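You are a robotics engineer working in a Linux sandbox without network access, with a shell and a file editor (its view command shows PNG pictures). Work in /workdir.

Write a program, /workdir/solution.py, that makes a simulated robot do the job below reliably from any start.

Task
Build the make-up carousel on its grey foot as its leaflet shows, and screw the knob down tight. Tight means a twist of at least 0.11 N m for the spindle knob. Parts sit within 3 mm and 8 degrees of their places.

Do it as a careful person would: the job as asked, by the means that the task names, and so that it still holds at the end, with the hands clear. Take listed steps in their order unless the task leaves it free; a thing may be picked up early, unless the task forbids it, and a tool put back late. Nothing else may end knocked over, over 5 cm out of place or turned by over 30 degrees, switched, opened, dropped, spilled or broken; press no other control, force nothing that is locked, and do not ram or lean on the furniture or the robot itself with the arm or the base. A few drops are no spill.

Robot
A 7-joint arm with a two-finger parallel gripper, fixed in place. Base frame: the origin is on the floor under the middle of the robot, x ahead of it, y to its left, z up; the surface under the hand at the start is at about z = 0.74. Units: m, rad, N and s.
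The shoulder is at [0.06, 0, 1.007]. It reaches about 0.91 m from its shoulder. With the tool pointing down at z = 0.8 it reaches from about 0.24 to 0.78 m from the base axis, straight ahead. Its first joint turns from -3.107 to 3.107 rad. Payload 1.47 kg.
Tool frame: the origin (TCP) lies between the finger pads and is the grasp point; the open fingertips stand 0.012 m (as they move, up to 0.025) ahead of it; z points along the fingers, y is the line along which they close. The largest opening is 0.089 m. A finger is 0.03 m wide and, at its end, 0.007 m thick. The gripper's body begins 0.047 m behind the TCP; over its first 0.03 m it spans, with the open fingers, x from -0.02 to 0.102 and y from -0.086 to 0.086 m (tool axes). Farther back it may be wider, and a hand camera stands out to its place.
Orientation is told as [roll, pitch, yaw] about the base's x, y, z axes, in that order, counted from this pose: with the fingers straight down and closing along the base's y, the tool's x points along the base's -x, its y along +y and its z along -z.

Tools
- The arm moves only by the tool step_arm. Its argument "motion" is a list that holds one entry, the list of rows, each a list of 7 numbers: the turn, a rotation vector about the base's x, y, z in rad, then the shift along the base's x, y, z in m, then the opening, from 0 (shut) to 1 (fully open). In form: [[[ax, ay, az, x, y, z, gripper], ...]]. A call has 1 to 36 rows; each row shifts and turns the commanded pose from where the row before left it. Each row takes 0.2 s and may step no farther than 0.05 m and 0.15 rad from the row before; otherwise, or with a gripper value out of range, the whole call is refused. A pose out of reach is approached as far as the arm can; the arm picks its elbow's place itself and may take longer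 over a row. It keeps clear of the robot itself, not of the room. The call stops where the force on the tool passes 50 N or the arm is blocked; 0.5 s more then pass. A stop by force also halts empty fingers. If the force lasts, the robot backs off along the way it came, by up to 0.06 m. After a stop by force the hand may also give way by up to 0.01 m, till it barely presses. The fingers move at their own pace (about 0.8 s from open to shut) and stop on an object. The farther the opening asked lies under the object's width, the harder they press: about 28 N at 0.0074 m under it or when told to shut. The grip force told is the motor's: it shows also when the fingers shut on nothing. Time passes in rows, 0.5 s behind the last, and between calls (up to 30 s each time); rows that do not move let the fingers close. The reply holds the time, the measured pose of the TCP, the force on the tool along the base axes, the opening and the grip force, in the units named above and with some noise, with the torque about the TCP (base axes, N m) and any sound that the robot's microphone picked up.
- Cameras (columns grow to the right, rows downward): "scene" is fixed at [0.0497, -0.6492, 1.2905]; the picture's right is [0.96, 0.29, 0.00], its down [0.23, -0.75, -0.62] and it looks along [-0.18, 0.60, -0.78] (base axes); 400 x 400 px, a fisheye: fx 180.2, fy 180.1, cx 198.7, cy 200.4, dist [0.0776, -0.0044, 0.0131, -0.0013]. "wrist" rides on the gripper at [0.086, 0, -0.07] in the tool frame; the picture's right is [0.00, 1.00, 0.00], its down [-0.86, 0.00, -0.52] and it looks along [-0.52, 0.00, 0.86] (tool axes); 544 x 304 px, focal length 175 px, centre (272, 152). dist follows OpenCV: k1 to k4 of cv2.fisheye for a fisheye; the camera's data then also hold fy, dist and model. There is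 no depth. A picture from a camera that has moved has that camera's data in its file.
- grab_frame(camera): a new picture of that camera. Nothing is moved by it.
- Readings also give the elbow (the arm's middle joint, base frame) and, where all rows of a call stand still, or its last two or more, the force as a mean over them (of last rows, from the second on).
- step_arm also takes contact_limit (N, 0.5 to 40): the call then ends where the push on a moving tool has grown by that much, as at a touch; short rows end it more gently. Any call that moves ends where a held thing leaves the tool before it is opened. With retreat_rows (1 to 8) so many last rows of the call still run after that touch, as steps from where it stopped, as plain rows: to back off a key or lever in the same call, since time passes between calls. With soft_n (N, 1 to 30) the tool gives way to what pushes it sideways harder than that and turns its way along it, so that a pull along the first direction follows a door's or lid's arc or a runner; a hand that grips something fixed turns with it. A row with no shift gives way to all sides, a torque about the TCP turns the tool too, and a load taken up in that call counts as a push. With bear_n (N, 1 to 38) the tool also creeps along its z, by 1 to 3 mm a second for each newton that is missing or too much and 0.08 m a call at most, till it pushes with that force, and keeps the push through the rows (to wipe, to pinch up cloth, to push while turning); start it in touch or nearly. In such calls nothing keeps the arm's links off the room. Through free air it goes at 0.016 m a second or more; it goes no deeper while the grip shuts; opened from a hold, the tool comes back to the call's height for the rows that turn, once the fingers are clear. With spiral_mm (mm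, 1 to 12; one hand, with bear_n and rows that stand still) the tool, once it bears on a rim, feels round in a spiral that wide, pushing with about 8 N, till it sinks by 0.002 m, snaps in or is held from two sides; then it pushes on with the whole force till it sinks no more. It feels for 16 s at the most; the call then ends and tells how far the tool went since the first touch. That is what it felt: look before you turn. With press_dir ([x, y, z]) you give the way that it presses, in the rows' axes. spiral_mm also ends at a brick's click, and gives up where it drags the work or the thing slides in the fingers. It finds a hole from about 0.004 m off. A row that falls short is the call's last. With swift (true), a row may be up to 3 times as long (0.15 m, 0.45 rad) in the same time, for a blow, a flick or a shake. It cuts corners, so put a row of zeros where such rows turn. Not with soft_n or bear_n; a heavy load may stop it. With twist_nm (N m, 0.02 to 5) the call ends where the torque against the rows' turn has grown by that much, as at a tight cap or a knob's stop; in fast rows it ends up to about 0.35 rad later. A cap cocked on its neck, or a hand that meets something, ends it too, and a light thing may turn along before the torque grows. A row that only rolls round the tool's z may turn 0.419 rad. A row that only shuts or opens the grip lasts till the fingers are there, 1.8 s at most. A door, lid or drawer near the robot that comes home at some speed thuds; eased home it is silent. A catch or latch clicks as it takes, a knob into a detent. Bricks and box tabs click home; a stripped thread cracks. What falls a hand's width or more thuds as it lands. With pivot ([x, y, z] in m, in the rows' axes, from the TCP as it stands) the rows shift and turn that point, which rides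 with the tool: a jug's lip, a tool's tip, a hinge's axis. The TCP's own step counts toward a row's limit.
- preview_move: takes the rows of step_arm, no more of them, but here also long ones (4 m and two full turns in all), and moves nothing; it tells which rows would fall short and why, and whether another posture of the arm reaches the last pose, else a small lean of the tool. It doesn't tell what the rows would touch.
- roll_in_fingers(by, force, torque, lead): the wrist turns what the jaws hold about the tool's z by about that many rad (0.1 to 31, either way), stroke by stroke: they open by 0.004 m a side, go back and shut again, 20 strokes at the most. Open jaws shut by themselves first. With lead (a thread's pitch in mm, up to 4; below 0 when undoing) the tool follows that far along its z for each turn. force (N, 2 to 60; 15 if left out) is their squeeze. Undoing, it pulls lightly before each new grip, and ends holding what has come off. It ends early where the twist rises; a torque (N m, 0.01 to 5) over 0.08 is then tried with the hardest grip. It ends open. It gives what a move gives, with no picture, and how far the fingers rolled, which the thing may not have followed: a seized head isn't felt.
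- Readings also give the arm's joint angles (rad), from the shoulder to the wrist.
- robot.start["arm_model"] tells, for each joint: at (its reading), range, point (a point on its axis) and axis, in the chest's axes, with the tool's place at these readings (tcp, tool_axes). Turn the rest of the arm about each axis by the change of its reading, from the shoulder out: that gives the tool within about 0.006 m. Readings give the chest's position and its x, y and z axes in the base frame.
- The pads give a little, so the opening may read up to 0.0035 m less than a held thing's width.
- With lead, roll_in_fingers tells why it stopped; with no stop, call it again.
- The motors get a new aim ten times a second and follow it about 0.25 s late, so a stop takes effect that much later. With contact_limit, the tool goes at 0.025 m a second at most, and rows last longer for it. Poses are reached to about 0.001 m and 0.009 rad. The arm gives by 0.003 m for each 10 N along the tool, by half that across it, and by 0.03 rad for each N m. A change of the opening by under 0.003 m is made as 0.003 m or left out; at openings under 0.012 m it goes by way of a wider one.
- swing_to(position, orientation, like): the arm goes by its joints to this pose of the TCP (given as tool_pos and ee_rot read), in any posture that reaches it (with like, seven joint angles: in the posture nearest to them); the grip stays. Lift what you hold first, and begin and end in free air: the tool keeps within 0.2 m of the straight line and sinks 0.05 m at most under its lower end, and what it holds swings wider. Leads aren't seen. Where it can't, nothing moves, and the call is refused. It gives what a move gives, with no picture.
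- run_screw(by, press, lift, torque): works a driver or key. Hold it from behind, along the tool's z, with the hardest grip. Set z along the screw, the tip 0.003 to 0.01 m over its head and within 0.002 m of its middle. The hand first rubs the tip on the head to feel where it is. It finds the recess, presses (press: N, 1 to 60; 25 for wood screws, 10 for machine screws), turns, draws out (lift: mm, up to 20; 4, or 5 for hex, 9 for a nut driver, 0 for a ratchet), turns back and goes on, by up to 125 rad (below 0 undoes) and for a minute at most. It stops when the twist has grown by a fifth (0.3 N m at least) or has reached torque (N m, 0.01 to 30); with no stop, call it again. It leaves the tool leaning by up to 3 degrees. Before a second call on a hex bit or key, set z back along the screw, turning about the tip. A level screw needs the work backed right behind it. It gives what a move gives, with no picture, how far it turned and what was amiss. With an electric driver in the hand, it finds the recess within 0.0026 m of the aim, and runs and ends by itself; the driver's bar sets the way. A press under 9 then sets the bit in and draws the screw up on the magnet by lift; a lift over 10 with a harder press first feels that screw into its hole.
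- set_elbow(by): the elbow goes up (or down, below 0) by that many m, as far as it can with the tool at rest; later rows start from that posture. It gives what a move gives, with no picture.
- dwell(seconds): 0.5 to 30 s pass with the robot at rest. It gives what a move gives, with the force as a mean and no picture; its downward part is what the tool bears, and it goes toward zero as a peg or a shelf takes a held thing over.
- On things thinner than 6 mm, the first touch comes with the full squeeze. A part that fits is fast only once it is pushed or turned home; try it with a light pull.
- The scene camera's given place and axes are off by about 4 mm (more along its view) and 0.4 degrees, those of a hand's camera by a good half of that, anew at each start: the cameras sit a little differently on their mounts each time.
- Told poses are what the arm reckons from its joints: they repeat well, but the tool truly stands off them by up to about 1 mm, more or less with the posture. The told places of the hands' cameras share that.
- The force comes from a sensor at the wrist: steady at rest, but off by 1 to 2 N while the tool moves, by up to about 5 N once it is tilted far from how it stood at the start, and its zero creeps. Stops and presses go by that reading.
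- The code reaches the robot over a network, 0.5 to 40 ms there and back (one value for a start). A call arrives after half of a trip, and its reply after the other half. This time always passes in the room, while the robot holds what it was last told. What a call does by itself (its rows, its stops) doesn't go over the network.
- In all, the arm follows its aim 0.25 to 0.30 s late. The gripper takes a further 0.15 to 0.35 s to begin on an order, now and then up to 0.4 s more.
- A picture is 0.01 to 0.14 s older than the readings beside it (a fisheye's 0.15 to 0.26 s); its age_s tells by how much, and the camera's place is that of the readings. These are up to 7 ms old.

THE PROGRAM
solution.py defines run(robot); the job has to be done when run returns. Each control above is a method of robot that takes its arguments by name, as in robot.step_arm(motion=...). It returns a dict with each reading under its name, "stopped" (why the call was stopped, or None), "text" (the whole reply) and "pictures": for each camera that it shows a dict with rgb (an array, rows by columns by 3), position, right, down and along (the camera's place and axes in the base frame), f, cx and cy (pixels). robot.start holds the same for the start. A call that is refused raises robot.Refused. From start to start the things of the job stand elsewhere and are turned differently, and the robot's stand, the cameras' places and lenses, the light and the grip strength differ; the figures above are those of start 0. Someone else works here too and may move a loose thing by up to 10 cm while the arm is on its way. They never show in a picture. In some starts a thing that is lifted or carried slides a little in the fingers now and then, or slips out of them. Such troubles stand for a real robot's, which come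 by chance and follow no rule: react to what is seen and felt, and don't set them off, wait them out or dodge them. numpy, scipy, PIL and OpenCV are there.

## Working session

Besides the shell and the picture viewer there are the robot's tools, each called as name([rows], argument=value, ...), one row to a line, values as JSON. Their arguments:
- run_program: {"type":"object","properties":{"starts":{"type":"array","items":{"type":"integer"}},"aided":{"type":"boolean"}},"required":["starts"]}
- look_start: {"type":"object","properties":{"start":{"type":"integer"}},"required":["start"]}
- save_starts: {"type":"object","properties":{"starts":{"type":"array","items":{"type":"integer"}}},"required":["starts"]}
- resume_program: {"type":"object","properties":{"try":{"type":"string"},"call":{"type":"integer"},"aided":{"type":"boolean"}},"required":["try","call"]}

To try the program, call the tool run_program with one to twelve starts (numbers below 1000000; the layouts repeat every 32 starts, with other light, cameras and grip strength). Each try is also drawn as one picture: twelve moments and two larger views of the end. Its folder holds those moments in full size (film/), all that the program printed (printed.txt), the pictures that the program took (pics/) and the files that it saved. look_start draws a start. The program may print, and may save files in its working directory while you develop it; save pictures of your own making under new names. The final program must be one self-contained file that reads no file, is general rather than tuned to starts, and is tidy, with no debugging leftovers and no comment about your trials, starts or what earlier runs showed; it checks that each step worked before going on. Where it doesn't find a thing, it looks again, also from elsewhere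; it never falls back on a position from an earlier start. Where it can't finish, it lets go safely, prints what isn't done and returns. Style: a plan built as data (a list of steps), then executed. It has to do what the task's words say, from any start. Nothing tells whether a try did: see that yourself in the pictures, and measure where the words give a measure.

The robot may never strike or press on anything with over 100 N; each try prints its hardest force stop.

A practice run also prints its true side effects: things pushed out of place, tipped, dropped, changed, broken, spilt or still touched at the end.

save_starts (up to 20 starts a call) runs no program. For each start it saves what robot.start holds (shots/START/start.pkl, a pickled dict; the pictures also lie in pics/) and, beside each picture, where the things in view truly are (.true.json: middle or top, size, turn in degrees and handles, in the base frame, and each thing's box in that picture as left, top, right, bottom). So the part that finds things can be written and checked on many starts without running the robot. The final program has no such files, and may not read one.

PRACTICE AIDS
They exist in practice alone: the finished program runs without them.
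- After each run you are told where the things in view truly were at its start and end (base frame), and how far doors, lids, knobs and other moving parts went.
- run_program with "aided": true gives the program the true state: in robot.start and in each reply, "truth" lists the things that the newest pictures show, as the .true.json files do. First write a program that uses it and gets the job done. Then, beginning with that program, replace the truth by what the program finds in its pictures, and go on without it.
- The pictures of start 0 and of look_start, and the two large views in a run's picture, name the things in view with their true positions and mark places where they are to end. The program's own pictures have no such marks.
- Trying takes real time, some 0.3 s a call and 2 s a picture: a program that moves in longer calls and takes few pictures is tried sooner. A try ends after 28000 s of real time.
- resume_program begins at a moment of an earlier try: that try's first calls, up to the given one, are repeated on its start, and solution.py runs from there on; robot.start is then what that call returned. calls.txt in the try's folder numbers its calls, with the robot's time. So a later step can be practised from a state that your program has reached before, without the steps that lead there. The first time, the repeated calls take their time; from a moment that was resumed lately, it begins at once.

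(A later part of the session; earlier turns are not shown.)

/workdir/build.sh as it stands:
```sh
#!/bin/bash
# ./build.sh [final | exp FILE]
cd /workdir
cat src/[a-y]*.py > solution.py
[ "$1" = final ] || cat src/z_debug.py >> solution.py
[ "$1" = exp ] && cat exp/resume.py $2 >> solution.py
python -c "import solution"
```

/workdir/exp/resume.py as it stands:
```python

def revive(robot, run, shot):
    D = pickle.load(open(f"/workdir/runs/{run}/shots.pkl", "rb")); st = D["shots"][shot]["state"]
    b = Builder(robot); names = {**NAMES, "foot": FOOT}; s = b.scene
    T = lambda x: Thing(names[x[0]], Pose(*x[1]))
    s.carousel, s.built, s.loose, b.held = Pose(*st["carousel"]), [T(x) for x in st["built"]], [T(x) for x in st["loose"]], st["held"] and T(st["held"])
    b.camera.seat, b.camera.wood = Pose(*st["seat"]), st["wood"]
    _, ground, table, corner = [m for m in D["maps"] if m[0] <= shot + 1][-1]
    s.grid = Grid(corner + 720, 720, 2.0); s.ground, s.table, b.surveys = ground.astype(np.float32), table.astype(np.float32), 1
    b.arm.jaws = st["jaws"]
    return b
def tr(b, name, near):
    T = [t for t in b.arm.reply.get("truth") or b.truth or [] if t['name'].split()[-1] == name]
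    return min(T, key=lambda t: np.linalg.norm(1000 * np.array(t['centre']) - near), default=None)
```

```bash
cd /workdir && sed -n 301,570p src/g_build.py
```

```text
        (cost, index), _, seats = min(options, key=lambda option: option[0][0] + 0.2 * option[1])
        if cost == np.inf:
            raise Trouble(f"there is no room to set the {held.shape.name} down")
        tool, thing = seats[index] @ held.pose.inverse(), Thing(held.shape, seats[index])
        self.travel(tool.raised(35))
        self.check_opening()
        arm.feel(tool.raised(-6), 3.0)
        self.let_go()
        scene.loose.append(thing)
        self.note("set down", thing)
        if thing.pose.tilt > 0:
            self.give_up_on(thing, "is only half turned over")
        return thing

    def set_aside(self, thing):
        """Takes a part, which may lie in any way, and stands it on the open table."""
        seats = sum(self.places_to_stand(thing.shape, thing.pose.p)[:2], [])
        tool = self.best_grasp([thing], seats)[2] or self.best_grasp([thing], pitches=PITCHES[7:9])[2]
        self.take(thing, tool)
        return self.set_down()

    def make_room(self, step):
        """Moves the parts away that the finished carousel would hem in."""
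        scene = self.scene
        finished = [Thing(later.shape, scene.carousel @ later.seat) for later in PLAN if later.shape in (DISH, DECK)]
        if self.held:
            self.set_down()
        for thing in list(scene.loose):
            if thing.shape in (COLUMN, COLLAR, KNOB, CUP) and apart(thing.pose.p, scene.carousel.p) < 190:
                if self.best_grasp([thing], more=finished)[0] > 3.4 and self.best_grasp([thing])[0] < np.inf:
                    self.set_aside(thing)

    # -------- putting a part in

    def seats(self, step):
        return [self.scene.carousel @ step.seat @ Pose(step.drop * UP, spin(yaw)) for yaw in same_shape_turns(step.shape)]

    def fetch(self, step):
        """Takes a part in a way that also suits its seat; where there is none, it is first stood elsewhere."""
        scene = self.scene
        for thing in list(scene.loose):
            if thing.pose.tilt > 0.02 or (thing.shape is not step.shape and thing.pose.p[2] > TABLE + RACK_FLOOR + 2):
                self.set_aside(thing)
        things = [thing for thing in scene.loose if thing.shape is step.shape]
        things = [thing for thing in things if thing.pose.p[2] > TABLE + RACK_FLOOR + 2] or things
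        if not things:
            raise Trouble(f"no {step.shape.name} is to be seen")
        pitches = PITCHES[:1] if step.shape is KNOB else PITCHES
        _, thing, tool = self.best_grasp(things, self.seats(step), pitches)
        if tool is None:
            thing = self.set_aside(self.best_grasp(things)[1] or things[0])
            tool = self.best_grasp([thing], self.seats(step), pitches)[2]
        self.take(thing, tool)

    def insert(self, step):
        """Carries the held part over its seat and lowers it in; gives the seat in the carousel's axes and whether it went all the way."""
        arm, scene, shape = self.arm, self.scene, step.shape
        cost, index = self.seat_cost(scene.room(), self.held, self.seats(step))
        self.note("seat cost", cost)
        if cost == np.inf:
            raise Trouble(f"the {shape.name} cannot be put in as it is held")
        seat = step.seat @ Pose(R=spin(same_shape_turns(shape)[index]))

        def tool(height, out=0.0, across=0.0, yaw=0.0):
            return scene.carousel @ seat @ Pose([out, across, height], spin(yaw)) @ self.held.pose.inverse()

        high = CARRY_HEIGHT + 15 - seat.p[2]
        scene.bad_poses.append(tool(step.drop))
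        self.travel(tool(high).shifted(tool(high).R[:, 1] * np.sign(self.held.pose.p[1]) * 1.3 * GRIPS[shape].rim))
        view = self.look()
        self.check_hold(view)
        self.measure_carousel(view)
        arm.go_straight(tool(high))
        for out, across, yaw in step.tries:
            def way(height):
                return tool(height, out + step.out * (height > 25), across, yaw)

            arm.go_straight(way(max(step.entry, step.drop) + 18), 30.0)
            self.check_hold(self.look())
            arm.go_straight(way(max(step.entry, step.drop) + 18))
            left = self.lower(way, step)
            self.note("lowered", left)
            if left < step.drop + step.doubt:
                scene.bad_poses.pop()
                return seat, left < step.drop + 2.5
            arm.follow(line(arm.aim, way(step.entry + 18), 8.0))
            self.check_opening()
        raise Trouble(f"the {shape.name} does not go in")

    def lower(self, way, step):
        """Lowers the part, giving way sideways where it rubs; tells how far it then is above its seat."""
        arm, rested, given = self.arm, self.arm.force, np.zeros(3)
        levels = [level for level in (step.entry - 7, step.entry - 22, 26, 24) if step.drop + 10 < level < step.entry]
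        for level in sorted(levels, reverse=True) + [step.drop - 1.0 * (step.drop == 0)]:
            for catch in range(step.shoves):
                reached = arm.feel(way(level).shifted(given), step.push * (1 + 0.35 * catch), 2.0 if level < 12 or level > step.entry - 23 else 4.0)
                arm.rest()
                left, push = arm.pose.p[2] - way(0).p[2], arm.force - rested
                self.note("  level", level, reached, left, push, arm.reply["torque"])
                self.check_opening()
                if np.hypot(*push[:2]) > 1.0:
                    given += np.clip(0.18 * push, -1, 1) * [1, 1, 0]
                if reached or left < step.drop + 0.8:
                    break
                if left > step.entry - 2.5 or catch == step.shoves - 1 or (catch == 2 and left < step.drop + step.doubt):
                    return left
        return left

    def put_in(self, step):
        scene, home = self.scene, False
        if step.shape is COLUMN and not scene.has(COLUMN):  # grooves that point askew to the arm can all be reached
            scene.turn_carousel_to(azimuth(scene.carousel.p) + np.pi / 4)
        if not scene.in_seat(step):
            if self.held and (self.held.shape is not step.shape or self.seat_cost(scene.room(), self.held, self.seats(step))[0] == np.inf):
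                self.set_down()
            if not self.held:
                self.fetch(step)
            seat, home = self.insert(step)
            if step.shape is KNOB:
                self.start_thread()
            self.let_go()
            scene.built.append(Thing(step.shape, seat))
        self.inspect(step, home)

    def inspect(self, step, home):
        """Checks that the part sits in its seat, from all sides where there is doubt; if not, it counts as lost."""
        scene, part = self.scene, self.scene.in_seat(step)
        self.arm.jaws = 70.0
        self.travel(Pose(scene.carousel.p + (180 if step.shape is BALL else 200) * UP, hand_axes(heading_and_lean(self.arm.aim.R)[0])))
        view = self.look()
        self.measure_carousel(view)
        if home and scene.seated(part, [view]):
            return
        placed = part.carried_by(scene.carousel)
        if not scene.seated(part, self.look_round(placed.middle, 130, 0.7)):
            scene.built.remove(part)
            scene.lost = placed
            raise Trouble(f"the {step.shape.name} is not in its seat")

    # -------- the knob

    def turned_about_spindle(self, angle):
        axis = Pose(self.scene.carousel.p)
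        return (axis @ Pose(R=spin(-angle)) @ axis.inverse() @ self.arm.aim).raised(-angle * THREAD_PITCH / (2 * np.pi))

    def start_thread(self):
        self.arm.follow([self.turned_about_spindle(0.1 * k) for k in range(1, 9)], twist_nm=0.08)

    def screw_down(self, step):
        """Runs the knob down its thread, then tightens it while bearing on it, so that the foot does not turn along."""
        arm, knob, grip = self.arm, self.scene.in_seat(step), GRIPS[KNOB]
        arm.jaws = grip.width + 12
        hold = next(grasps(knob.carried_by(self.scene.carousel), 0.0)).p
        tool = Pose(hold, hand_axes(azimuth(hold) + np.pi))
        self.travel(tool.raised(25))
        arm.go_straight(tool.raised(25))
        if not arm.feel(tool, 5.0):
            raise Trouble("something is in the way of the fingers at the knob")
        for _ in range(6):
            arm.note(self.robot.roll_in_fingers(by=12.0, force=15.0, torque=0.06, lead=THREAD_PITCH))
            arm.aim, arm.jaws = arm.pose, arm.opening
            self.note("rolled", arm.reply["stopped"], arm.reply["fingers rolled"], arm.pose.p, arm.twist)
            knob.pose = knob.pose.at_height(max(step.seat.p[2], knob.pose.p[2] - arm.reply["fingers rolled"] * THREAD_PITCH / (2 * np.pi)))
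            if arm.reply["stopped"]:
                break
        arm.go_straight(Pose(arm.aim.p, tool.R))
        slack = arm.reply["torque"][2]
        arm.set_jaws(grip.width - grip.squeeze)
        self.note("gripped knob", arm.opening, arm.force, arm.reply["torque"])
        twists = [0.0]
        for _ in range(16):
            arm.follow([self.turned_about_spindle(0.01 * min(k, 5)) for k in range(1, 9)], bear_n=14.0)
            arm.aim = arm.pose
            twists.append(arm.reply["torque"][2] - slack)
            self.note("turned", arm.reply["stopped"], arm.twist, arm.force, arm.reply["torque"], arm.pose.p)
            if twists[-1] > 0.24 or min(twists[-2:]) > 0.155:
                break
        else:
            raise Trouble("the knob does not get tight")
        arm.set_jaws(grip.width + 12)
        arm.go_straight(arm.aim.raised(30), 10.0)
        knob.pose = step.seat
        self.inspect(step, True)

    # -------- when a step fails

    def recover(self, failures):
        """Gets clear of the work and looks at everything anew."""
        arm, scene = self.arm, self.scene
        arm.aim = arm.pose
        if self.held and not self.holds():
            self.note("LOST", self.held, arm.pose, self.look())
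            scene.lost, self.held = self.held.carried_by(arm.pose), None
        if not self.held:
            arm.set_jaws(min(FULL_OPENING, max(arm.jaws, arm.opening + 10)))
        arm.follow(line(arm.aim, arm.aim.raised(40), 8.0))
        if self.held and failures % 2 == 0:
            self.set_down()
        if self.held:
            views = []
            for angle in (np.pi, 1.4 * np.pi):
                self.travel(Pose(scene.carousel.p + 290 * UP, hand_axes(azimuth(scene.carousel.p) + angle)))
                views.append(self.look())
            scene.find_carousel(views)
        elif scene.ground is not None:
            if scene.lost and scene.lost.shape is not BALL:
                self.seek_lost()
            views = self.survey()
            self.seek_lost()
            for shape in filter(scene.missing, KIT):
                self.seek(shape, views, scene.carousel.p, 700)
            scene.count_seated_balls()

    def carry_out(self, step):
        for failures in range(ATTEMPTS):
            try:
                if failures:
                    self.recover(failures)
                step.action(self, step)
                return True
            except (Trouble, self.robot.Refused) as trouble:
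                self.note("TROUBLE", trouble)
        return False


class Step(NamedTuple):
    title: str
    action: Callable
    shape: Shape = None
    seat: Pose = None  # the part's place in the carousel's axes
    entry: float = 0.0  # how far above its seat the part first meets something
    push: float = 6.0  # the force at which lowering stops, N
    shoves: int = 6  # how often it is pushed on, a little harder each time
    doubt: float = 2.5  # a part that stands firm no higher than this above its seat is let go and looked at
    drop: float = 0.0  # how far above its seat it is let go
    out: float = 0.0  # how far outward it is held while it enters
    tries: tuple = ((0, 0, 0), (0, 0, 0), (1.6, 0, 0), (-1.6, 0, 0), (0, 1.6, 0), (0, -1.6, 0))  # shifts and turns to try, in this order


SIDEWAYS = tuple((0, across, 0) for across in (0, 0.8, -0.8, 0, 1.6, -1.6, 2.4, -2.4))
ROUND_ABOUT = tuple((*(min(k, 1 + k / 6) * 0.6 * toward(2.4 * k)[:2]), 0.08 * (k % 3 - 1) * (k > 0)) for k in range(12))
PLAN = [
    Step("find the foot", Builder.find_foot),
    Step("find the parts", Builder.take_stock),
    Step("make room round the foot", Builder.make_room),
    *[Step(f"ball {k + 1} into its seat", Builder.put_in, BALL, seat, push=4, doubt=6, drop=11.5) for k, seat in enumerate(BALL_SEATS)],
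    Step("dish over the spindle", Builder.put_in, DISH, Pose(28 * UP), entry=116, push=8, doubt=12),
    Step("column over the spindle", Builder.put_in, COLUMN, Pose(32 * UP), entry=112, push=7, doubt=16),
    *[Step(f"divider {k + 1} into its groove", Builder.put_in, DIVIDER, seat, entry=85.4, push=5, doubt=17.5, out=1.3, tries=SIDEWAYS)
      for k, seat in enumerate(round_the_axis(4, 45.7, 32))],
    Step("deck onto the column", Builder.put_in, DECK, Pose(117 * UP), entry=27, push=5),
    Step("collar over the spindle", Builder.put_in, COLLAR, Pose(123 * UP), entry=21, doubt=5),
    Step("knob onto the spindle", Builder.put_in, KNOB, Pose(141.3 * UP), entry=3, push=5, doubt=2),
    Step("screw the knob down tight", Builder.screw_down, KNOB, Pose(134 * UP)),
    *[Step(f"cup {k + 1} into its hole", Builder.put_in, CUP, seat, entry=20, push=2.5, shoves=2, doubt=2, drop=7, tries=ROUND_ABOUT)
      for k, seat in enumerate(round_the_axis(4, HOLE_CIRCLE, 101.5, np.pi / 4))],
]


def run(robot):
    builder = Builder(robot)
    for step in PLAN:
        builder.note("STEP", step.title)
        if not builder.carry_out(step):
            print("not done:", step.title)
            break
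    builder.overview(380, azimuth(builder.scene.carousel.p))
```

```bash
cd /workdir && ./build.sh && cat summ.py
```

```text
import sys,glob,re
for f in sorted(glob.glob(f'runs/{sys.argv[1]}*/log.txt'),key=lambda f:int(f.split('start')[1].split('/')[0])):
    L=open(f).read().splitlines(); print('==',f[5:-8]); step=''; low=[]
    for l in L:
        if ' STEP ' in l: step=' '.join(l.split('STEP')[1].split()[:2]); low=[]
        if ' lowered ' in l:
            low.append(l.split()[-1])
            if len(low)>1: print('  ',step,'| retry',low[-2:])
        if "SEATED" in l or ' stray ' in l or ' set down ' in l or "SOUND" in l or 'TROUBLE' in l or 'LOST' in l or 'LIES' in l or (' surveyed ' in l and 'missing {} moved []' not in l) or l.startswith(('<run','Type','Value','Index','Attr','Key','Name')): print('  ',step,'|',re.sub(r' r\[.*?\]','',l)[:170])
    print('   last:',step,L[-2][:20],L[-1])
```

run_program(starts=[7,9,14,22,27,31,1,2], aided=true)

```text
start 7: the program ran to its end; ended at 1800 s after 1173 calls; force stops 0; side effects: none; picture: runs/037_start7/film.png
truly, at the start (base frame, m): carousel foot middle [0.218, 0.432, 0.812], turned 74.0 degrees; turntable dish middle [0.021, 0.353, 0.752], turned 0.0 degrees; grooved column middle [0.613, 0.51, 0.785], turned -50.0 degrees; dish divider middle [0.381, 0.549, 0.775], turned -87.0 degrees; dish divider middle [0.421, 0.551, 0.775], turned -87.0 degrees; dish divider middle [0.461, 0.553, 0.775], turned -87.0 degrees; dish divider middle [0.501, 0.556, 0.775], turned -87.0 degrees; cup deck middle [0.02, 0.545, 0.748], turned 7.0 degrees; brush cup middle [0.473, 0.435, 0.762], turned 80.0 degrees; brush cup middle [0.241, 0.567, 0.762], turned 128.0 degrees; brush cup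 middle [0.577, 0.607, 0.762], turned -51.0 degrees; brush cup middle [0.642, 0.327, 0.762], turned 97.0 degrees; bearing ball middle [0.193, 0.626, 0.748], turned -152.0 degrees; spindle collar middle [0.486, 0.367, 0.745], turned 34.0 degrees; spindle knob middle [0.186, 0.307, 0.753], turned 140.0 degrees
truly, at the end (base frame, m): carousel foot middle [0.218, 0.432, 0.812], turned 74.0 degrees; turntable dish middle [0.021, 0.353, 0.752], turned 0.0 degrees; grooved column middle [0.619, 0.511, 0.785], turned -51.0 degrees; cup deck middle [0.02, 0.545, 0.748], turned 7.0 degrees; brush cup middle [0.473, 0.435, 0.762], turned 80.0 degrees; brush cup middle [0.241, 0.567, 0.762], turned 128.0 degrees; brush cup middle [0.577, 0.607, 0.762], turned -51.0 degrees; brush cup middle [0.642, 0.327, 0.762], turned 97.0 degrees; bearing ball middle [0.217, 0.464, 0.76], turned 156.0 degrees; bearing ball middle [0.264, 0.443, 0.76], turned -118.0 degrees; bearing ball middle [0.198, 0.445, 0.76], turned -132.0 degrees; spindle collar middle [0.486, 0.367, 0.745], turned 34.0 degrees; spindle knob middle [0.186, 0.307, 0.753], turned 140.0 degrees; ball block middle [0.42, 0.31, 0.746], turned 0.0 degrees
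not done: ball 1 into its seat

start 9: the program ran to its end; ended at 1737 s after 1162 calls; force stops 0; side effects: none; picture: runs/037_start9/film.png
truly, at the start (base frame, m): carousel foot middle [0.23, 0.514, 0.812], turned 46.0 degrees; turntable dish middle [0.024, 0.379, 0.752], turned -3.0 degrees; grooved column middle [0.594, 0.443, 0.785], turned 145.0 degrees; dish divider middle [0.424, 0.578, 0.775], turned -88.0 degrees; dish divider middle [0.464, 0.58, 0.775], turned -88.0 degrees; dish divider middle [0.504, 0.581, 0.775], turned -88.0 degrees; dish divider middle [0.544, 0.583, 0.775], turned -88.0 degrees; cup deck middle [0.033, 0.559, 0.748], turned -1.0 degrees; brush cup middle [0.234, 0.314, 0.762], turned -17.0 degrees; brush cup middle [0.37, 0.44, 0.762], turned 19.0 degrees; brush cup middle [0.515, 0.396, 0.762], turned 111.0 degrees; brush cup middle [0.375, 0.368, 0.762], turned 152.0 degrees; bearing ball middle [0.497, 0.266, 0.748], turned -159.0 degrees; bearing ball middle [0.596, 0.382, 0.748], turned -45.0 degrees; bearing ball middle [0.288, 0.389, 0.748], turned -4.0 degrees; bearing ball middle [0.402, 0.494, 0.748], turned -9.0 degrees
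truly, at the end (base frame, m): carousel foot middle [0.23, 0.514, 0.812], turned 46.0 degrees; turntable dish middle [0.024, 0.379, 0.752], turned -3.0 degrees; grooved column middle [0.594, 0.443, 0.785], turned 145.0 degrees; dish divider middle [0.424, 0.578, 0.775], turned -88.0 degrees; dish divider middle [0.464, 0.58, 0.775], turned -88.0 degrees; dish divider middle [0.504, 0.581, 0.775], turned -88.0 degrees; dish divider middle [0.544, 0.583, 0.775], turned -88.0 degrees; cup deck middle [0.033, 0.559, 0.748], turned -1.0 degrees; brush cup middle [0.234, 0.314, 0.762], turned -17.0 degrees; brush cup middle [0.37, 0.44, 0.762], turned 19.0 degrees; brush cup middle [0.515, 0.396, 0.762], turned 111.0 degrees; brush cup middle [0.375, 0.368, 0.762], turned 152.0 degrees; bearing ball middle [0.263, 0.515, 0.76], turned -72.0 degrees; bearing ball middle [0.256, 0.532, 0.76], turned -61.0 degrees; bearing ball middle [0.206, 0.499, 0.76], turned 162.0 degrees; bearing ball middle [0.277, 0.502, 0.76], turned 105.0 degrees
not done: ball 1 into its seat

start 14: the program ran to its end; ended at 1915 s after 1231 calls; force stops 0; side effects: none; picture: runs/037_start14/film.png
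truly, at the start (base frame, m): carousel foot middle [0.379, -0.156, 0.812], turned 87.0 degrees; turntable dish middle [0.307, 0.046, 0.752], turned -89.0 degrees; grooved column middle [0.386, -0.291, 0.785], turned -23.0 degrees; dish divider middle [0.482, -0.309, 0.775], turned -169.0 degrees; dish divider middle [0.49, -0.348, 0.775], turned -169.0 degrees; dish divider middle [0.498, -0.387, 0.775], turned -169.0 degrees; dish divider middle [0.505, -0.426, 0.775], turned -169.0 degrees; cup deck middle [0.533, 0.046, 0.748], turned -92.0 degrees; brush cup middle [0.323, -0.472, 0.762], turned -165.0 degrees; brush cup middle [0.343, -0.385, 0.762], turned -52.0 degrees; brush cup middle [0.617, -0.417, 0.762], turned 105.0 degrees; brush cup middle [0.28, -0.598, 0.762], turned -170.0 degrees; bearing ball middle [0.523, -0.079, 0.748], turned 138.0 degrees; bearing ball middle [0.485, -0.079, 0.748], turned 165.0 degrees; bearing ball middle [0.212, -0.103, 0.748], turned 129.0 degrees; bearing ball middle [0.288, -0.528, 0.748], turned -93.0 degrees
truly, at the end (base frame, m): carousel foot middle [0.379, -0.156, 0.812], turned 87.0 degrees; turntable dish middle [0.307, 0.046, 0.752], turned -89.0 degrees; grooved column middle [0.386, -0.291, 0.785], turned -23.0 degrees; dish divider middle [0.482, -0.309, 0.775], turned -169.0 degrees; dish divider middle [0.49, -0.348, 0.775], turned -169.0 degrees; dish divider middle [0.498, -0.387, 0.775], turned -169.0 degrees; dish divider middle [0.505, -0.426, 0.775], turned -169.0 degrees; cup deck middle [0.534, 0.047, 0.748], turned -91.0 degrees; brush cup middle [0.323, -0.472, 0.762], turned -165.0 degrees; brush cup middle [0.343, -0.385, 0.762], turned -52.0 degrees; brush cup middle [0.617, -0.417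, 0.762], turned 105.0 degrees; brush cup middle [0.28, -0.598, 0.762], turned -170.0 degrees; bearing ball middle [0.389, -0.146, 0.76], turned -56.0 degrees; bearing ball middle [0.378, -0.184, 0.76], turned -143.0 degrees; bearing ball middle [0.646, -0.026, 0.748], turned 15.0 degrees; bearing ball middle [0.421, -0.133, 0.76], turned 77.0 degrees
not done: ball 1 into its seat

start 22: the program ran to its end; ended at 1820 s after 1157 calls; force stops 0; side effects: none; picture: runs/037_start22/film.png
truly, at the start (base frame, m): carousel foot middle [0.219, 0.489, 0.812], turned -1.0 degrees; turntable dish middle [0.018, 0.377, 0.752], turned -86.0 degrees; grooved column middle [0.286, 0.621, 0.785], turned 11.0 degrees; dish divider middle [0.381, 0.569, 0.775], turned -90.0 degrees; dish divider middle [0.421, 0.569, 0.775], turned -90.0 degrees; dish divider middle [0.461, 0.569, 0.775], turned -90.0 degrees; dish divider middle [0.501, 0.569, 0.775], turned -90.0 degrees; cup deck middle [0.042, 0.576, 0.748], turned -2.0 degrees; brush cup middle [0.576, 0.433, 0.762], turned 143.0 degrees; brush cup middle [0.625, 0.539, 0.762], turned 102.0 degrees; brush cup middle [0.421, 0.467, 0.762], turned 91.0 degrees; brush cup middle [0.492, 0.472, 0.762], turned -152.0 degrees; bearing ball middle [0.578, 0.269, 0.748], turned -13.0 degrees; bearing ball middle [0.53, 0.289, 0.748], turned 54.0 degrees; bearing ball middle [0.502, 0.363, 0.756], turned 169.0 degrees; bearing ball middle [0.343, 0.475, 0.748], turned 62.0 degrees
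truly, at the end (base frame, m): carousel foot middle [0.219, 0.489, 0.812], turned -1.0 degrees; turntable dish middle [0.018, 0.377, 0.752], turned -86.0 degrees; grooved column middle [0.649, 0.35, 0.785], turned -120.0 degrees; dish divider middle [0.381, 0.569, 0.775], turned -90.0 degrees; dish divider middle [0.421, 0.569, 0.775], turned -90.0 degrees; dish divider middle [0.461, 0.569, 0.775], turned -90.0 degrees; dish divider middle [0.501, 0.569, 0.775], turned -90.0 degrees; cup deck middle [0.042, 0.576, 0.748], turned -2.0 degrees; brush cup middle [0.576, 0.433, 0.762], turned 143.0 degrees; brush cup middle [0.625, 0.539, 0.762], turned 102.0 degrees; brush cup middle [0.421, 0.467, 0.762], turned 91.0 degrees; brush cup middle [0.492, 0.472, 0.762], turned -152.0 degrees; bearing ball middle [0.208, 0.51, 0.76], turned 89.0 degrees; bearing ball middle [0.243, 0.501, 0.76], turned -30.0 degrees; bearing ball middle [0.502, 0.363, 0.756], turned 169.0 degrees; bearing ball middle [0.243, 0.477, 0.76], turned 25.0 degrees
not done: ball 1 into its seat

start 27: the program ran to its end; ended at 1750 s after 1151 calls; force stops 0; side effects: none; picture: runs/037_start27/film.png
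truly, at the start (base frame, m): carousel foot middle [0.22, 0.562, 0.812], turned -94.0 degrees; turntable dish middle [0.012, 0.414, 0.752], turned -2.0 degrees; grooved column middle [0.546, 0.73, 0.785], turned 42.0 degrees; dish divider middle [0.381, 0.618, 0.775], turned -89.0 degrees; dish divider middle [0.421, 0.618, 0.775], turned -89.0 degrees; dish divider middle [0.461, 0.619, 0.775], turned -89.0 degrees; dish divider middle [0.501, 0.62, 0.775], turned -89.0 degrees; cup deck middle [0.035, 0.607, 0.748], turned -98.0 degrees; brush cup middle [0.417, 0.418, 0.762], turned 42.0 degrees; brush cup middle [0.501, 0.428, 0.762], turned -69.0 degrees; brush cup middle [0.297, 0.677, 0.762], turned -178.0 degrees; brush cup middle [0.562, 0.506, 0.762], turned 149.0 degrees; bearing ball middle [0.161, 0.338, 0.748], turned 80.0 degrees; bearing ball middle [0.451, 0.484, 0.748], turned 142.0 degrees; bearing ball middle [0.216, 0.395, 0.748], turned 169.0 degrees; bearing ball middle [0.162, 0.431, 0.748], turned -150.0 degrees
truly, at the end (base frame, m): carousel foot middle [0.22, 0.562, 0.812], turned -94.0 degrees; turntable dish middle [0.012, 0.414, 0.752], turned -2.0 degrees; grooved column middle [0.546, 0.73, 0.785], turned 42.0 degrees; dish divider middle [0.381, 0.618, 0.775], turned -89.0 degrees; dish divider middle [0.421, 0.618, 0.775], turned -89.0 degrees; dish divider middle [0.461, 0.619, 0.775], turned -89.0 degrees; dish divider middle [0.501, 0.62, 0.775], turned -89.0 degrees; cup deck middle [0.035, 0.607, 0.748], turned -98.0 degrees; brush cup middle [0.42, 0.415, 0.762], turned 42.0 degrees; brush cup middle [0.501, 0.428, 0.762], turned -69.0 degrees; brush cup middle [0.25, 0.352, 0.762], turned -45.0 degrees; brush cup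 middle [0.562, 0.506, 0.762], turned 149.0 degrees; bearing ball middle [0.321, 0.389, 0.748], turned 142.0 degrees; bearing ball middle [0.215, 0.593, 0.76], turned -102.0 degrees; bearing ball middle [0.301, 0.384, 0.748], turned 135.0 degrees; bearing ball middle [0.499, 0.484, 0.748], turned 131.0 degrees
not done: ball 1 into its seat

start 31: the program ran to its end; ended at 1530 s after 989 calls; force stops 0; side effects: none; picture: runs/037_start31/film.png
truly, at the start (base frame, m): carousel foot middle [0.28, 0.47, 0.812], turned 0.0 degrees; turntable dish middle [0.077, 0.344, 0.752], turned -95.0 degrees; grooved column middle [0.717, 0.477, 0.785], turned 169.0 degrees; dish divider middle [0.442, 0.567, 0.775], turned -91.0 degrees; dish divider middle [0.482, 0.566, 0.775], turned -91.0 degrees; dish divider middle [0.522, 0.565, 0.775], turned -91.0 degrees; dish divider middle [0.562, 0.564, 0.775], turned -91.0 degrees; cup deck middle [0.109, 0.554, 0.748], turned 4.0 degrees; brush cup middle [0.53, 0.468, 0.762], turned -29.0 degrees; brush cup middle [0.287, 0.293, 0.762], turned 79.0 degrees; brush cup middle [0.608, 0.663, 0.762], turned 178.0 degrees; brush cup middle [0.648, 0.541, 0.762], turned 2.0 degrees; bearing ball middle [0.301, 0.342, 0.748], turned -3.0 degrees; bearing ball middle [0.329, 0.574, 0.748], turned -134.0 degrees; bearing ball middle [0.381, 0.545, 0.748], turned 89.0 degrees; spindle collar middle [0.431, 0.476, 0.745], turned -148.0 degrees
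truly, at the end (base frame, m): carousel foot middle [0.28, 0.47, 0.812], turned 0.0 degrees; turntable dish middle [0.077, 0.344, 0.752], turned -95.0 degrees; grooved column middle [0.717, 0.477, 0.785], turned 169.0 degrees; dish divider middle [0.442, 0.567, 0.775], turned -91.0 degrees; dish divider middle [0.482, 0.566, 0.775], turned -91.0 degrees; dish divider middle [0.522, 0.565, 0.775], turned -91.0 degrees; dish divider middle [0.562, 0.564, 0.775], turned -91.0 degrees; cup deck middle [0.109, 0.554, 0.748], turned 4.0 degrees; brush cup middle [0.53, 0.468, 0.762], turned -29.0 degrees; brush cup middle [0.287, 0.293, 0.762], turned 79.0 degrees; brush cup middle [0.608, 0.663, 0.762], turned 178.0 degrees; brush cup middle [0.648, 0.541, 0.762], turned 2.0 degrees; bearing ball middle [0.514, 0.342, 0.748], turned -83.0 degrees; bearing ball middle [0.329, 0.47, 0.76], turned 62.0 degrees; bearing ball middle [0.252, 0.453, 0.76], turned -79.0 degrees; bearing ball middle [0.679, 0.424, 0.748], turned 165.0 degrees
not done: ball 1 into its seat

start 1: the program ran to its end; ended at 1881 s after 1212 calls; force stops 0; side effects: none; picture: runs/037_start1/film.png
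truly, at the start (base frame, m): carousel foot middle [0.476, -0.125, 0.812], turned 177.0 degrees; turntable dish middle [0.329, 0.084, 0.752], turned -96.0 degrees; grooved column middle [0.332, -0.39, 0.785], turned 163.0 degrees; dish divider middle [0.515, -0.285, 0.775], turned -180.0 degrees; dish divider middle [0.515, -0.325, 0.775], turned -180.0 degrees; dish divider middle [0.515, -0.365, 0.775], turned -180.0 degrees; dish divider middle [0.515, -0.405, 0.775], turned -180.0 degrees; cup deck middle [0.538, 0.072, 0.748], turned -89.0 degrees; brush cup middle [0.325, -0.071, 0.762], turned 3.0 degrees; brush cup middle [0.342, -0.301, 0.762], turned -125.0 degrees; brush cup middle [0.42, -0.324, 0.762], turned 84.0 degrees; brush cup middle [0.285, -0.575, 0.762], turned 122.0 degrees; bearing ball middle [0.212, -0.342, 0.748], turned -31.0 degrees; bearing ball middle [0.313, -0.117, 0.748], turned 133.0 degrees; bearing ball middle [0.362, -0.134, 0.748], turned -63.0 degrees; bearing ball middle [0.423, -0.227, 0.748], turned -90.0 degrees
truly, at the end (base frame, m): carousel foot middle [0.476, -0.125, 0.812], turned 177.0 degrees; turntable dish middle [0.329, 0.084, 0.752], turned -96.0 degrees; grooved column middle [0.332, -0.39, 0.785], turned 163.0 degrees; dish divider middle [0.515, -0.285, 0.775], turned -180.0 degrees; dish divider middle [0.515, -0.325, 0.775], turned -180.0 degrees; dish divider middle [0.515, -0.365, 0.775], turned -180.0 degrees; dish divider middle [0.515, -0.405, 0.775], turned -180.0 degrees; cup deck middle [0.538, 0.072, 0.748], turned -89.0 degrees; brush cup middle [0.325, -0.071, 0.762], turned 3.0 degrees; brush cup middle [0.342, -0.301, 0.762], turned -125.0 degrees; brush cup middle [0.42, -0.324,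 0.762], turned 84.0 degrees; brush cup middle [0.285, -0.575, 0.762], turned 122.0 degrees; bearing ball middle [0.496, -0.149, 0.76], turned 103.0 degrees; bearing ball middle [0.638, -0.135, 0.748], turned 75.0 degrees; bearing ball middle [0.48, -0.152, 0.76], turned 145.0 degrees; bearing ball middle [0.459, -0.143, 0.76], turned 47.0 degrees
not done: ball 1 into its seat

start 2: the program ran to its end; ended at 1161 s after 793 calls; force stops 0; side effects: none; picture: runs/037_start2/film.png
truly, at the start (base frame, m): carousel foot middle [0.521, 0.416, 0.812], turned -86.0 degrees; turntable dish middle [0.414, 0.611, 0.752], turned -93.0 degrees; grooved column middle [0.47, 0.104, 0.785], turned -179.0 degrees; dish divider middle [0.615, 0.295, 0.775], turned 174.0 degrees; dish divider middle [0.611, 0.255, 0.775], turned 174.0 degrees; dish divider middle [0.606, 0.215, 0.775], turned 174.0 degrees; dish divider middle [0.602, 0.175, 0.775], turned 174.0 degrees; cup deck middle [0.641, 0.607, 0.748], turned -178.0 degrees; brush cup middle [0.535, 0.038, 0.762], turned -159.0 degrees; brush cup middle [0.721, 0.085, 0.762], turned -66.0 degrees; brush cup middle [0.45, 0.291, 0.762], turned -66.0 degrees; brush cup middle [0.423, 0.174, 0.762], turned -159.0 degrees; bearing ball middle [0.524, 0.145, 0.748], turned -48.0 degrees; bearing ball middle [0.506, 0.253, 0.748], turned -23.0 degrees; bearing ball middle [0.411, 0.227, 0.748], turned -41.0 degrees; bearing ball middle [0.35, 0.043, 0.748], turned 90.0 degrees
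truly, at the end (base frame, m): carousel foot middle [0.521, 0.416, 0.812], turned -86.0 degrees; turntable dish middle [0.414, 0.611, 0.752], turned -93.0 degrees; grooved column middle [0.47, 0.104, 0.785], turned -179.0 degrees; dish divider middle [0.615, 0.295, 0.775], turned 174.0 degrees; dish divider middle [0.611, 0.255, 0.775], turned 174.0 degrees; dish divider middle [0.606, 0.215, 0.775], turned 174.0 degrees; dish divider middle [0.602, 0.175, 0.775], turned 174.0 degrees; cup deck middle [0.643, 0.611, 0.748], turned -177.0 degrees; brush cup middle [0.535, 0.038, 0.762], turned -159.0 degrees; brush cup middle [0.721, 0.085, 0.762], turned -66.0 degrees; brush cup middle [0.45, 0.291, 0.762], turned -66.0 degrees; brush cup middle [0.423, 0.174, 0.762], turned -159.0 degrees; spindle collar middle [0.41, 0.354, 0.745], turned -108.0 degrees; spindle knob middle [0.434, 0.01, 0.753], turned -114.0 degrees; ball block middle [0.36, 0.23, 0.746], turned -90.0 degrees; divider block middle [0.608, 0.235, 0.748], turned -96.0 degrees
not done: ball 1 into its seat
```

```bash
cd /workdir; cut -c1-190 runs/037_start7/log.txt | head -40; cat dev.py; cat show.py
```

```text
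[0 #0 c1] STEP find the foot
[5 #1 c5] STEP find the parts
   refused swing_to [-0.13  0.33  1.07] it found no way there; nothing moved
[46 #12 c38] surveyed missing {} moved [] carousel [215.97 433.06 740.  ] r[0.0, 0.0, 0.215]
[81 #15 c51] carousel [217.17 431.49 740.  ] r[0.0, 0.0, 0.241] 0.51 | err [-0.8 -0.5 -0. ] mytilt 0 yaw -0 tilt 0
[81 #15 c51] STEP make room round the foot
[81 #15 c51] STEP ball 1 into its seat
[95 #16 c56] sight ball [591.97 283.56 740.  ] r[0.0, 0.0, 0.0] 0.61 | err [-0.  -0.4  0. ] mytilt 0 yaw 0 tilt 0
[97 #17 c58] sight ball [591.97 283.56 740.  ] r[0.0, 0.0, 0.0] 0.80 | err [-0.  -0.4  0. ] mytilt 0 yaw 0 tilt 0
[104 #17 c62] seat cost 0.60
[115 #18 c67] carousel [217.08 431.6  740.  ] r[0.0, 0.0, 0.245] 0.44 | err [-0.9 -0.4 -0. ] mytilt 0 yaw 0 tilt 0
[123 #19 c73]   level 11.50 True 12.20 [-0.15  0.08 -0.02] [0.0, -0.12, 0.0]
[123 #19 c73] lowered 12.20
[131 #20 c79] carousel [216.76 431.52 740.  ] r[0.0, 0.0, 0.244] 0.50 | err [-1.2 -0.5 -0. ] mytilt 0 yaw -0 tilt 0
[131 #20 c79] UNSEATED ball 1  | err [-1.7  0.1 -0. ] mytilt 0 yaw 0 tilt 22
[148 #23 c91] UNSEATED ball 3  | err [-1.7  0.1 -0. ] mytilt 0 yaw 0 tilt 22
[148 #23 c91] TROUBLE the ball is not in its seat || []
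   refused swing_to [-0.19  0.29  1.07] it found no way there; nothing moved
   refused swing_to [-0.01  0.37  1.07] it found no way there; nothing moved
[186 #34 c127] surveyed missing {'ball': 1} moved [] carousel [217.66 431.78 740.  ] r[-0.0, -0.0, 0.245]
[235 #40 c152] stray ball [263.33 443.34 752.  ] r[0.0, 0.0, 0.0] 0.12 [263.34 443.11 758.  ] | err [-1.7  0.3 -0. ] mytilt 0 yaw 0 tilt 22
[256 #43 c165] stray ball [381.87 521.09 760.28] r[0.0, 0.0, 0.0] 0.10 [387.34 515.11 768.  ] | err [31.9 76.1 20.3] mytilt 0 yaw 0 tilt 0
[276 #46 c178] stray ball [333.09 539.21 879.45] r[0.0, 0.0, 0.0] 0.02 [343.34 535.11 888.  ] | err [-16.9  94.2 139.4] mytilt 0 yaw 0 tilt 0
[299 #49 c191] stray ball [263.96 443.26 750.81] r[0.0, 0.0, 0.0] 0.16 [265.66 443.78 758.  ] | err [-1.   0.3 -1.2] mytilt 0 yaw 0 tilt 22
[320 #52 c204] stray ball [422.31 536.55 787.9 ] r[0.0, 0.0, 0.0] 0.02 [417.66 523.78 798.  ] | err [ 29.3 104.5  47.9] mytilt 0 yaw 0 tilt 0
[340 #55 c217] stray ball [462.08 535.94 785.67] r[0.0, 0.0, 0.0] 0.03 [457.66 527.78 803.  ] | err [ 69.1 103.9  45.7] mytilt 0 yaw 0 tilt 0
[347 #56 c221] sight ball [547.97 390.06 740.  ] r[0.0, 0.0, 0.0] 0.54 | err [-1.   0.1  0. ] mytilt 0 yaw 0 tilt 0
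[349 #57 c223] sight ball [547.97 390.06 740.  ] r[0.0, 0.0, 0.0] 0.82 | err [-1.   0.1  0. ] mytilt 0 yaw 0 tilt 0
[356 #57 c227] seat cost 0.64
[367 #58 c232] carousel [216.97 431.65 740.  ] r[-0.0, 0.0, 0.245] 0.43 | err [-1.  -0.3 -0. ] mytilt 0 yaw 0 tilt 0
[375 #59 c238]   level 11.50 True 12.30 [-0.01  0.38  2.58] [-0.01, -0.12, 0.02]
[375 #59 c238] lowered 12.30
[383 #60 c244] carousel [216.67 431.63 740.  ] r[-0.0, 0.0, 0.244] 0.46 | err [-1.3 -0.4 -0. ] mytilt 0 yaw -0 tilt 0
[383 #60 c244] UNSEATED ball 1  | err [-1.7  0.2 -0. ] mytilt 0 yaw 0 tilt 24
[400 #63 c256] UNSEATED ball 3  | err [-1.7  0.2 -0. ] mytilt 0 yaw 0 tilt 24
[400 #63 c256] TROUBLE the ball is not in its seat || []
   refused swing_to [-0.11  0.34  1.07] it found no way there; nothing moved
[444 #74 c292] surveyed missing {'ball': 2} moved [] carousel [217.56 431.34 740.  ] r[-0.0, 0.0, 0.247]
[492 #80 c317] stray ball [264.72 442.13 752.82] r[0.0, 0.0, 0.0] 0.08 [263.25 443.22 753.  ] | err [-0.3 -0.9  0.8] mytilt 0 yaw 0 tilt 24
[514 #83 c330] stray ball [203.87 449.91 754.02] r[0.0, 0.0, 0.0] 0.06 [203.25 451.22 763.  ] | err [-1.1  1.9  2. ] mytilt 0 yaw 0 tilt 70
import pickle, glob, json, numpy as np, cv2
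def surveys():
    out={}
    for f in sorted(glob.glob('runs/007_start[237]/survey.pkl')+glob.glob('runs/008_*/survey.pkl')):
        out[int(f.split('start')[1].split('/')[0])]=pickle.load(open(f,'rb'))
    return out
def truth(s,S):
    T={}
    L=[t for x in S for t in x['truth']]
    for c in ['wrist','scene']: L+=json.load(open(f'shots/{s}/pics/000_{c}.true.json'))['things']
    for t in L: T[(t['name'].split()[-1],tuple(t['centre']))]=t
    by={}
    for (n,c),t in T.items(): by.setdefault(n,[]).append(np.r_[np.array(c)*1000,np.radians(t['yaw'])])
    return by
def sheet(ims,cols,name,scale=1):
    ims=list(ims)
    while len(ims)%cols: ims.append(ims[0]*0)
    im=np.vstack([np.hstack(ims[i:i+cols]) for i in range(0,len(ims),cols)])
    if scale!=1: im=cv2.resize(im,None,fx=scale,fy=scale,interpolation=cv2.INTER_AREA if scale<1 else cv2.INTER_CUBIC)
    cv2.imwrite(name,im)
def load(files='a_base c_shapes d_vision', subs=()):
    src=''.join(open(f'src/{f}.py').read() for f in files.split())
    for a,b in subs:
        assert a in src, a
        src=src.replace(a,b)
    ns={}; exec(compile(src,'sol','exec'),ns); return ns
def as_reply(x): return dict(x['reply'],pictures=dict(wrist=x['pic']))
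def views_of(ns,S):
    cam=ns['Camera'](as_reply(S[0]))
    for x in S[:8]: cam.learn_wood(x['pic']['rgb'])
    return cam,[ns['View'](as_reply(x),cam) for x in S]
def overlay(ns,view,bodies,size=440,label='',others=(),pad=14):
    T=ns['traces']([view],[ns['Thing'](s,p) for s,p in bodies],others); U=[view.project(t.points)[0] for t in T]
    col=np.concatenate([t.sides.sum(0) for t in T]) if T else [0,0]
    u=np.vstack(U) if U else np.array([[200,100.],[340,240]])
    lo=u.min(0);hi=u.max(0);c=(lo+hi)/2;k=(size-20)/((hi-lo).max()+pad)
    M=np.array([[k,0,size/2-k*c[0]],[0,k,size/2-k*c[1]]]); im=cv2.warpAffine(view.rgb[...,::-1],M,(size,size),flags=cv2.INTER_CUBIC)
    for x,q in zip((u-c)*k+size/2,col): cv2.circle(im,tuple(np.round(x*8).astype(int)),9,[(0,0,0),(0,0,255),(255,0,0)][q],-1,cv2.LINE_AA,3)
    cv2.putText(im,label,(5,15),0,.5,(0,0,255)); return im

def shots(run):
    return pickle.load(open(glob.glob(f'runs/{run}/shots.pkl')[0],'rb'))
def restore(ns,shot,first):
    """camera and view for a saved shot"""
    cam=ns['Camera'](as_reply(first))
    st=shot['state']
    if st: cam.seat=ns['Pose'](*st['seat']); cam.wood=st['wood']
    return cam
def view_at(ns,S,k,cam=None):
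    return ns['View'](as_reply(S[k]),cam or restore(ns,S[k],S[0]))
def true_things(shot,name=None):
    return [(t['name'].split()[-1],1000*np.array(t['centre']),t) for t in shot['truth'] or [] if name is None or t['name'].split()[-1]==name]
def true_bodies(ns,shot):
    """upright true things as (shape,pose)"""
    out=[]; SH={ns[n].name:ns[n] for n in 'FOOT BALL DISH COLUMN DIVIDER DECK COLLAR KNOB CUP'.split()}
    for n,c,t in true_things(shot):
        if n in SH and (t['tilt']<3 or n=='ball'):
            s=SH[n]; z=c[2]-s.height/2
            if abs(z-740)<1.2: z=740
            out.append((s,ns['standing'](c,np.radians(t['yaw'])*(s.order>0),z)))
    return out
def splat(ns,v,bodies):
    depth=np.full(v.rgb.shape[:2],1e4,np.float32); lab=np.full(depth.shape,-1)
    for i,(s,p) in enumerate(bodies):
        u,d=v.project(p(s.cloud)); u=np.round(u).astype(int); ok=(u[:,0]>=0)&(u[:,0]<544)&(u[:,1]>=0)&(u[:,1]<304)&(d>20)
        if not ok.any(): continue
        D=np.full(depth.shape,1e4,np.float32); np.minimum.at(D,(u[ok,1],u[ok,0]),d[ok])
        k=int(2*175/np.median(d[ok])*1.3)+2; D=cv2.morphologyEx(D,cv2.MORPH_OPEN,np.ones((k|1,k|1),np.uint8))
        lab[D<depth]=i; depth=np.minimum(depth,D)
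    return lab

def survey_sets(ns):
    """yields (name, views, truth dict name->list of xyz yaw)"""
    for s,S in surveys().items():
        cam,V=views_of(ns,S[:8]); ns['fit'](V,[],reaches=(7,6,5,4,3,2,1.5),camera_slack=(3,3,3,1e-6,1e-6,1e-6)) if V[0].opening>85 else None
        yield f'old{s}',V,truth(s,S)
    for f in sorted(glob.glob('runs/02[148]*/shots.pkl')+glob.glob('runs/0[3-9]*/shots.pkl')):
        S=pickle.load(open(f,'rb'))['shots']; ks=[k for k,x in enumerate(S) if 'survey' in x['tag']][:11]
        if len(ks)<11 or not S[ks[0]]['truth'] or f[5:8] in ('020',): continue
        cam=restore(ns,S[-1],S[0]); cam.seat=ns['Pose'](); V=[ns['View'](as_reply(S[k]),cam) for k in ks]
        ns['fit'](V,[],reaches=(7,6,5,4,3,2,1.5),camera_slack=(3,3,3,1e-6,1e-6,1e-6))
        T={}
        for k in ks:
            for n,c,t in true_things(S[k]): T[(n,tuple(np.round(c/4)))]=np.r_[c,np.radians(t['yaw'])]
        by={}
        for (n,_),x in T.items(): by.setdefault(n,[]).append(x)
        del S
        yield f[5:-10],V,by

def saved_surveys(ns,only=None):
    for name,V,C,T in pickle.load(open('data/surveys.pkl','rb')):
        if only and name not in only: continue
        cam=object.__new__(ns['Camera']); cam.mount,cam.seat,cam.wood=ns['Pose'](*C['mount']),ns['Pose'](*C['seat']),C['wood']; out=[]
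        for x in V:
            tool=ns['Pose'](*x['tool']); c=tool@cam.mount
            pic=dict(rgb=x['rgb'],f=x['focal'],cx=x['centre'][0]+.5,cy=x['centre'][1]+.5,position=c.p/1000,right=c.R[:,0],down=c.R[:,1],along=c.R[:,2])
            out.append(ns['View'](dict(pictures=dict(wrist=pic),opening=x['opening']/1000,tool_pos=tool.p/1000,ee_rot=[0,0,0]),cam))
        yield name,out,T

class Fake:
    class Refused(Exception): pass
def offline(ns,run,k):
    """a Builder without robot, in the state of shot k"""
    D=shots(run); S=D['shots']; st=S[k]['state']; g=ns
    b=object.__new__(g['Builder']); b.scene=s=g['Scene'](); b.camera=restore(ns,S[k],S[0])
    names={x.name:x for x in [*g['KIT'],g['FOOT']]}; T=lambda x:g['Thing'](names[x[0]],g['Pose'](*x[1]))
    s.carousel,s.built,s.loose,b.held=g['Pose'](*st['carousel']),[T(x) for x in st['built']],[T(x) for x in st['loose']],st['held'] and T(st['held'])
    _,ground,table,corner=[m for m in D['maps'] if m[0]<=k+1][-1]
    s.grid=g['Grid'](corner+720,720,2.0); s.ground,s.table=ground.astype(np.float32),table.astype(np.float32)
    return b,S
ALL='a_base b_arm c_shapes d_vision e1_scene e2_locate f1_grasp f2_scene g_build'
import dev,sys,numpy as np,cv2
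S=dev.shots(sys.argv[1])['shots']; ks=[int(k) for k in sys.argv[2:]]; ims=[]
for k in ks:
    im=S[k]['pic']['rgb'][...,::-1].copy(); cv2.putText(im,str(k),(3,14),0,.5,(0,0,255)); ims.append(im)
dev.sheet(ims,min(3,len(ims)) if len(ims)!=4 else 2,'v/a.png',1 if len(ims)>4 else 1.4)
```

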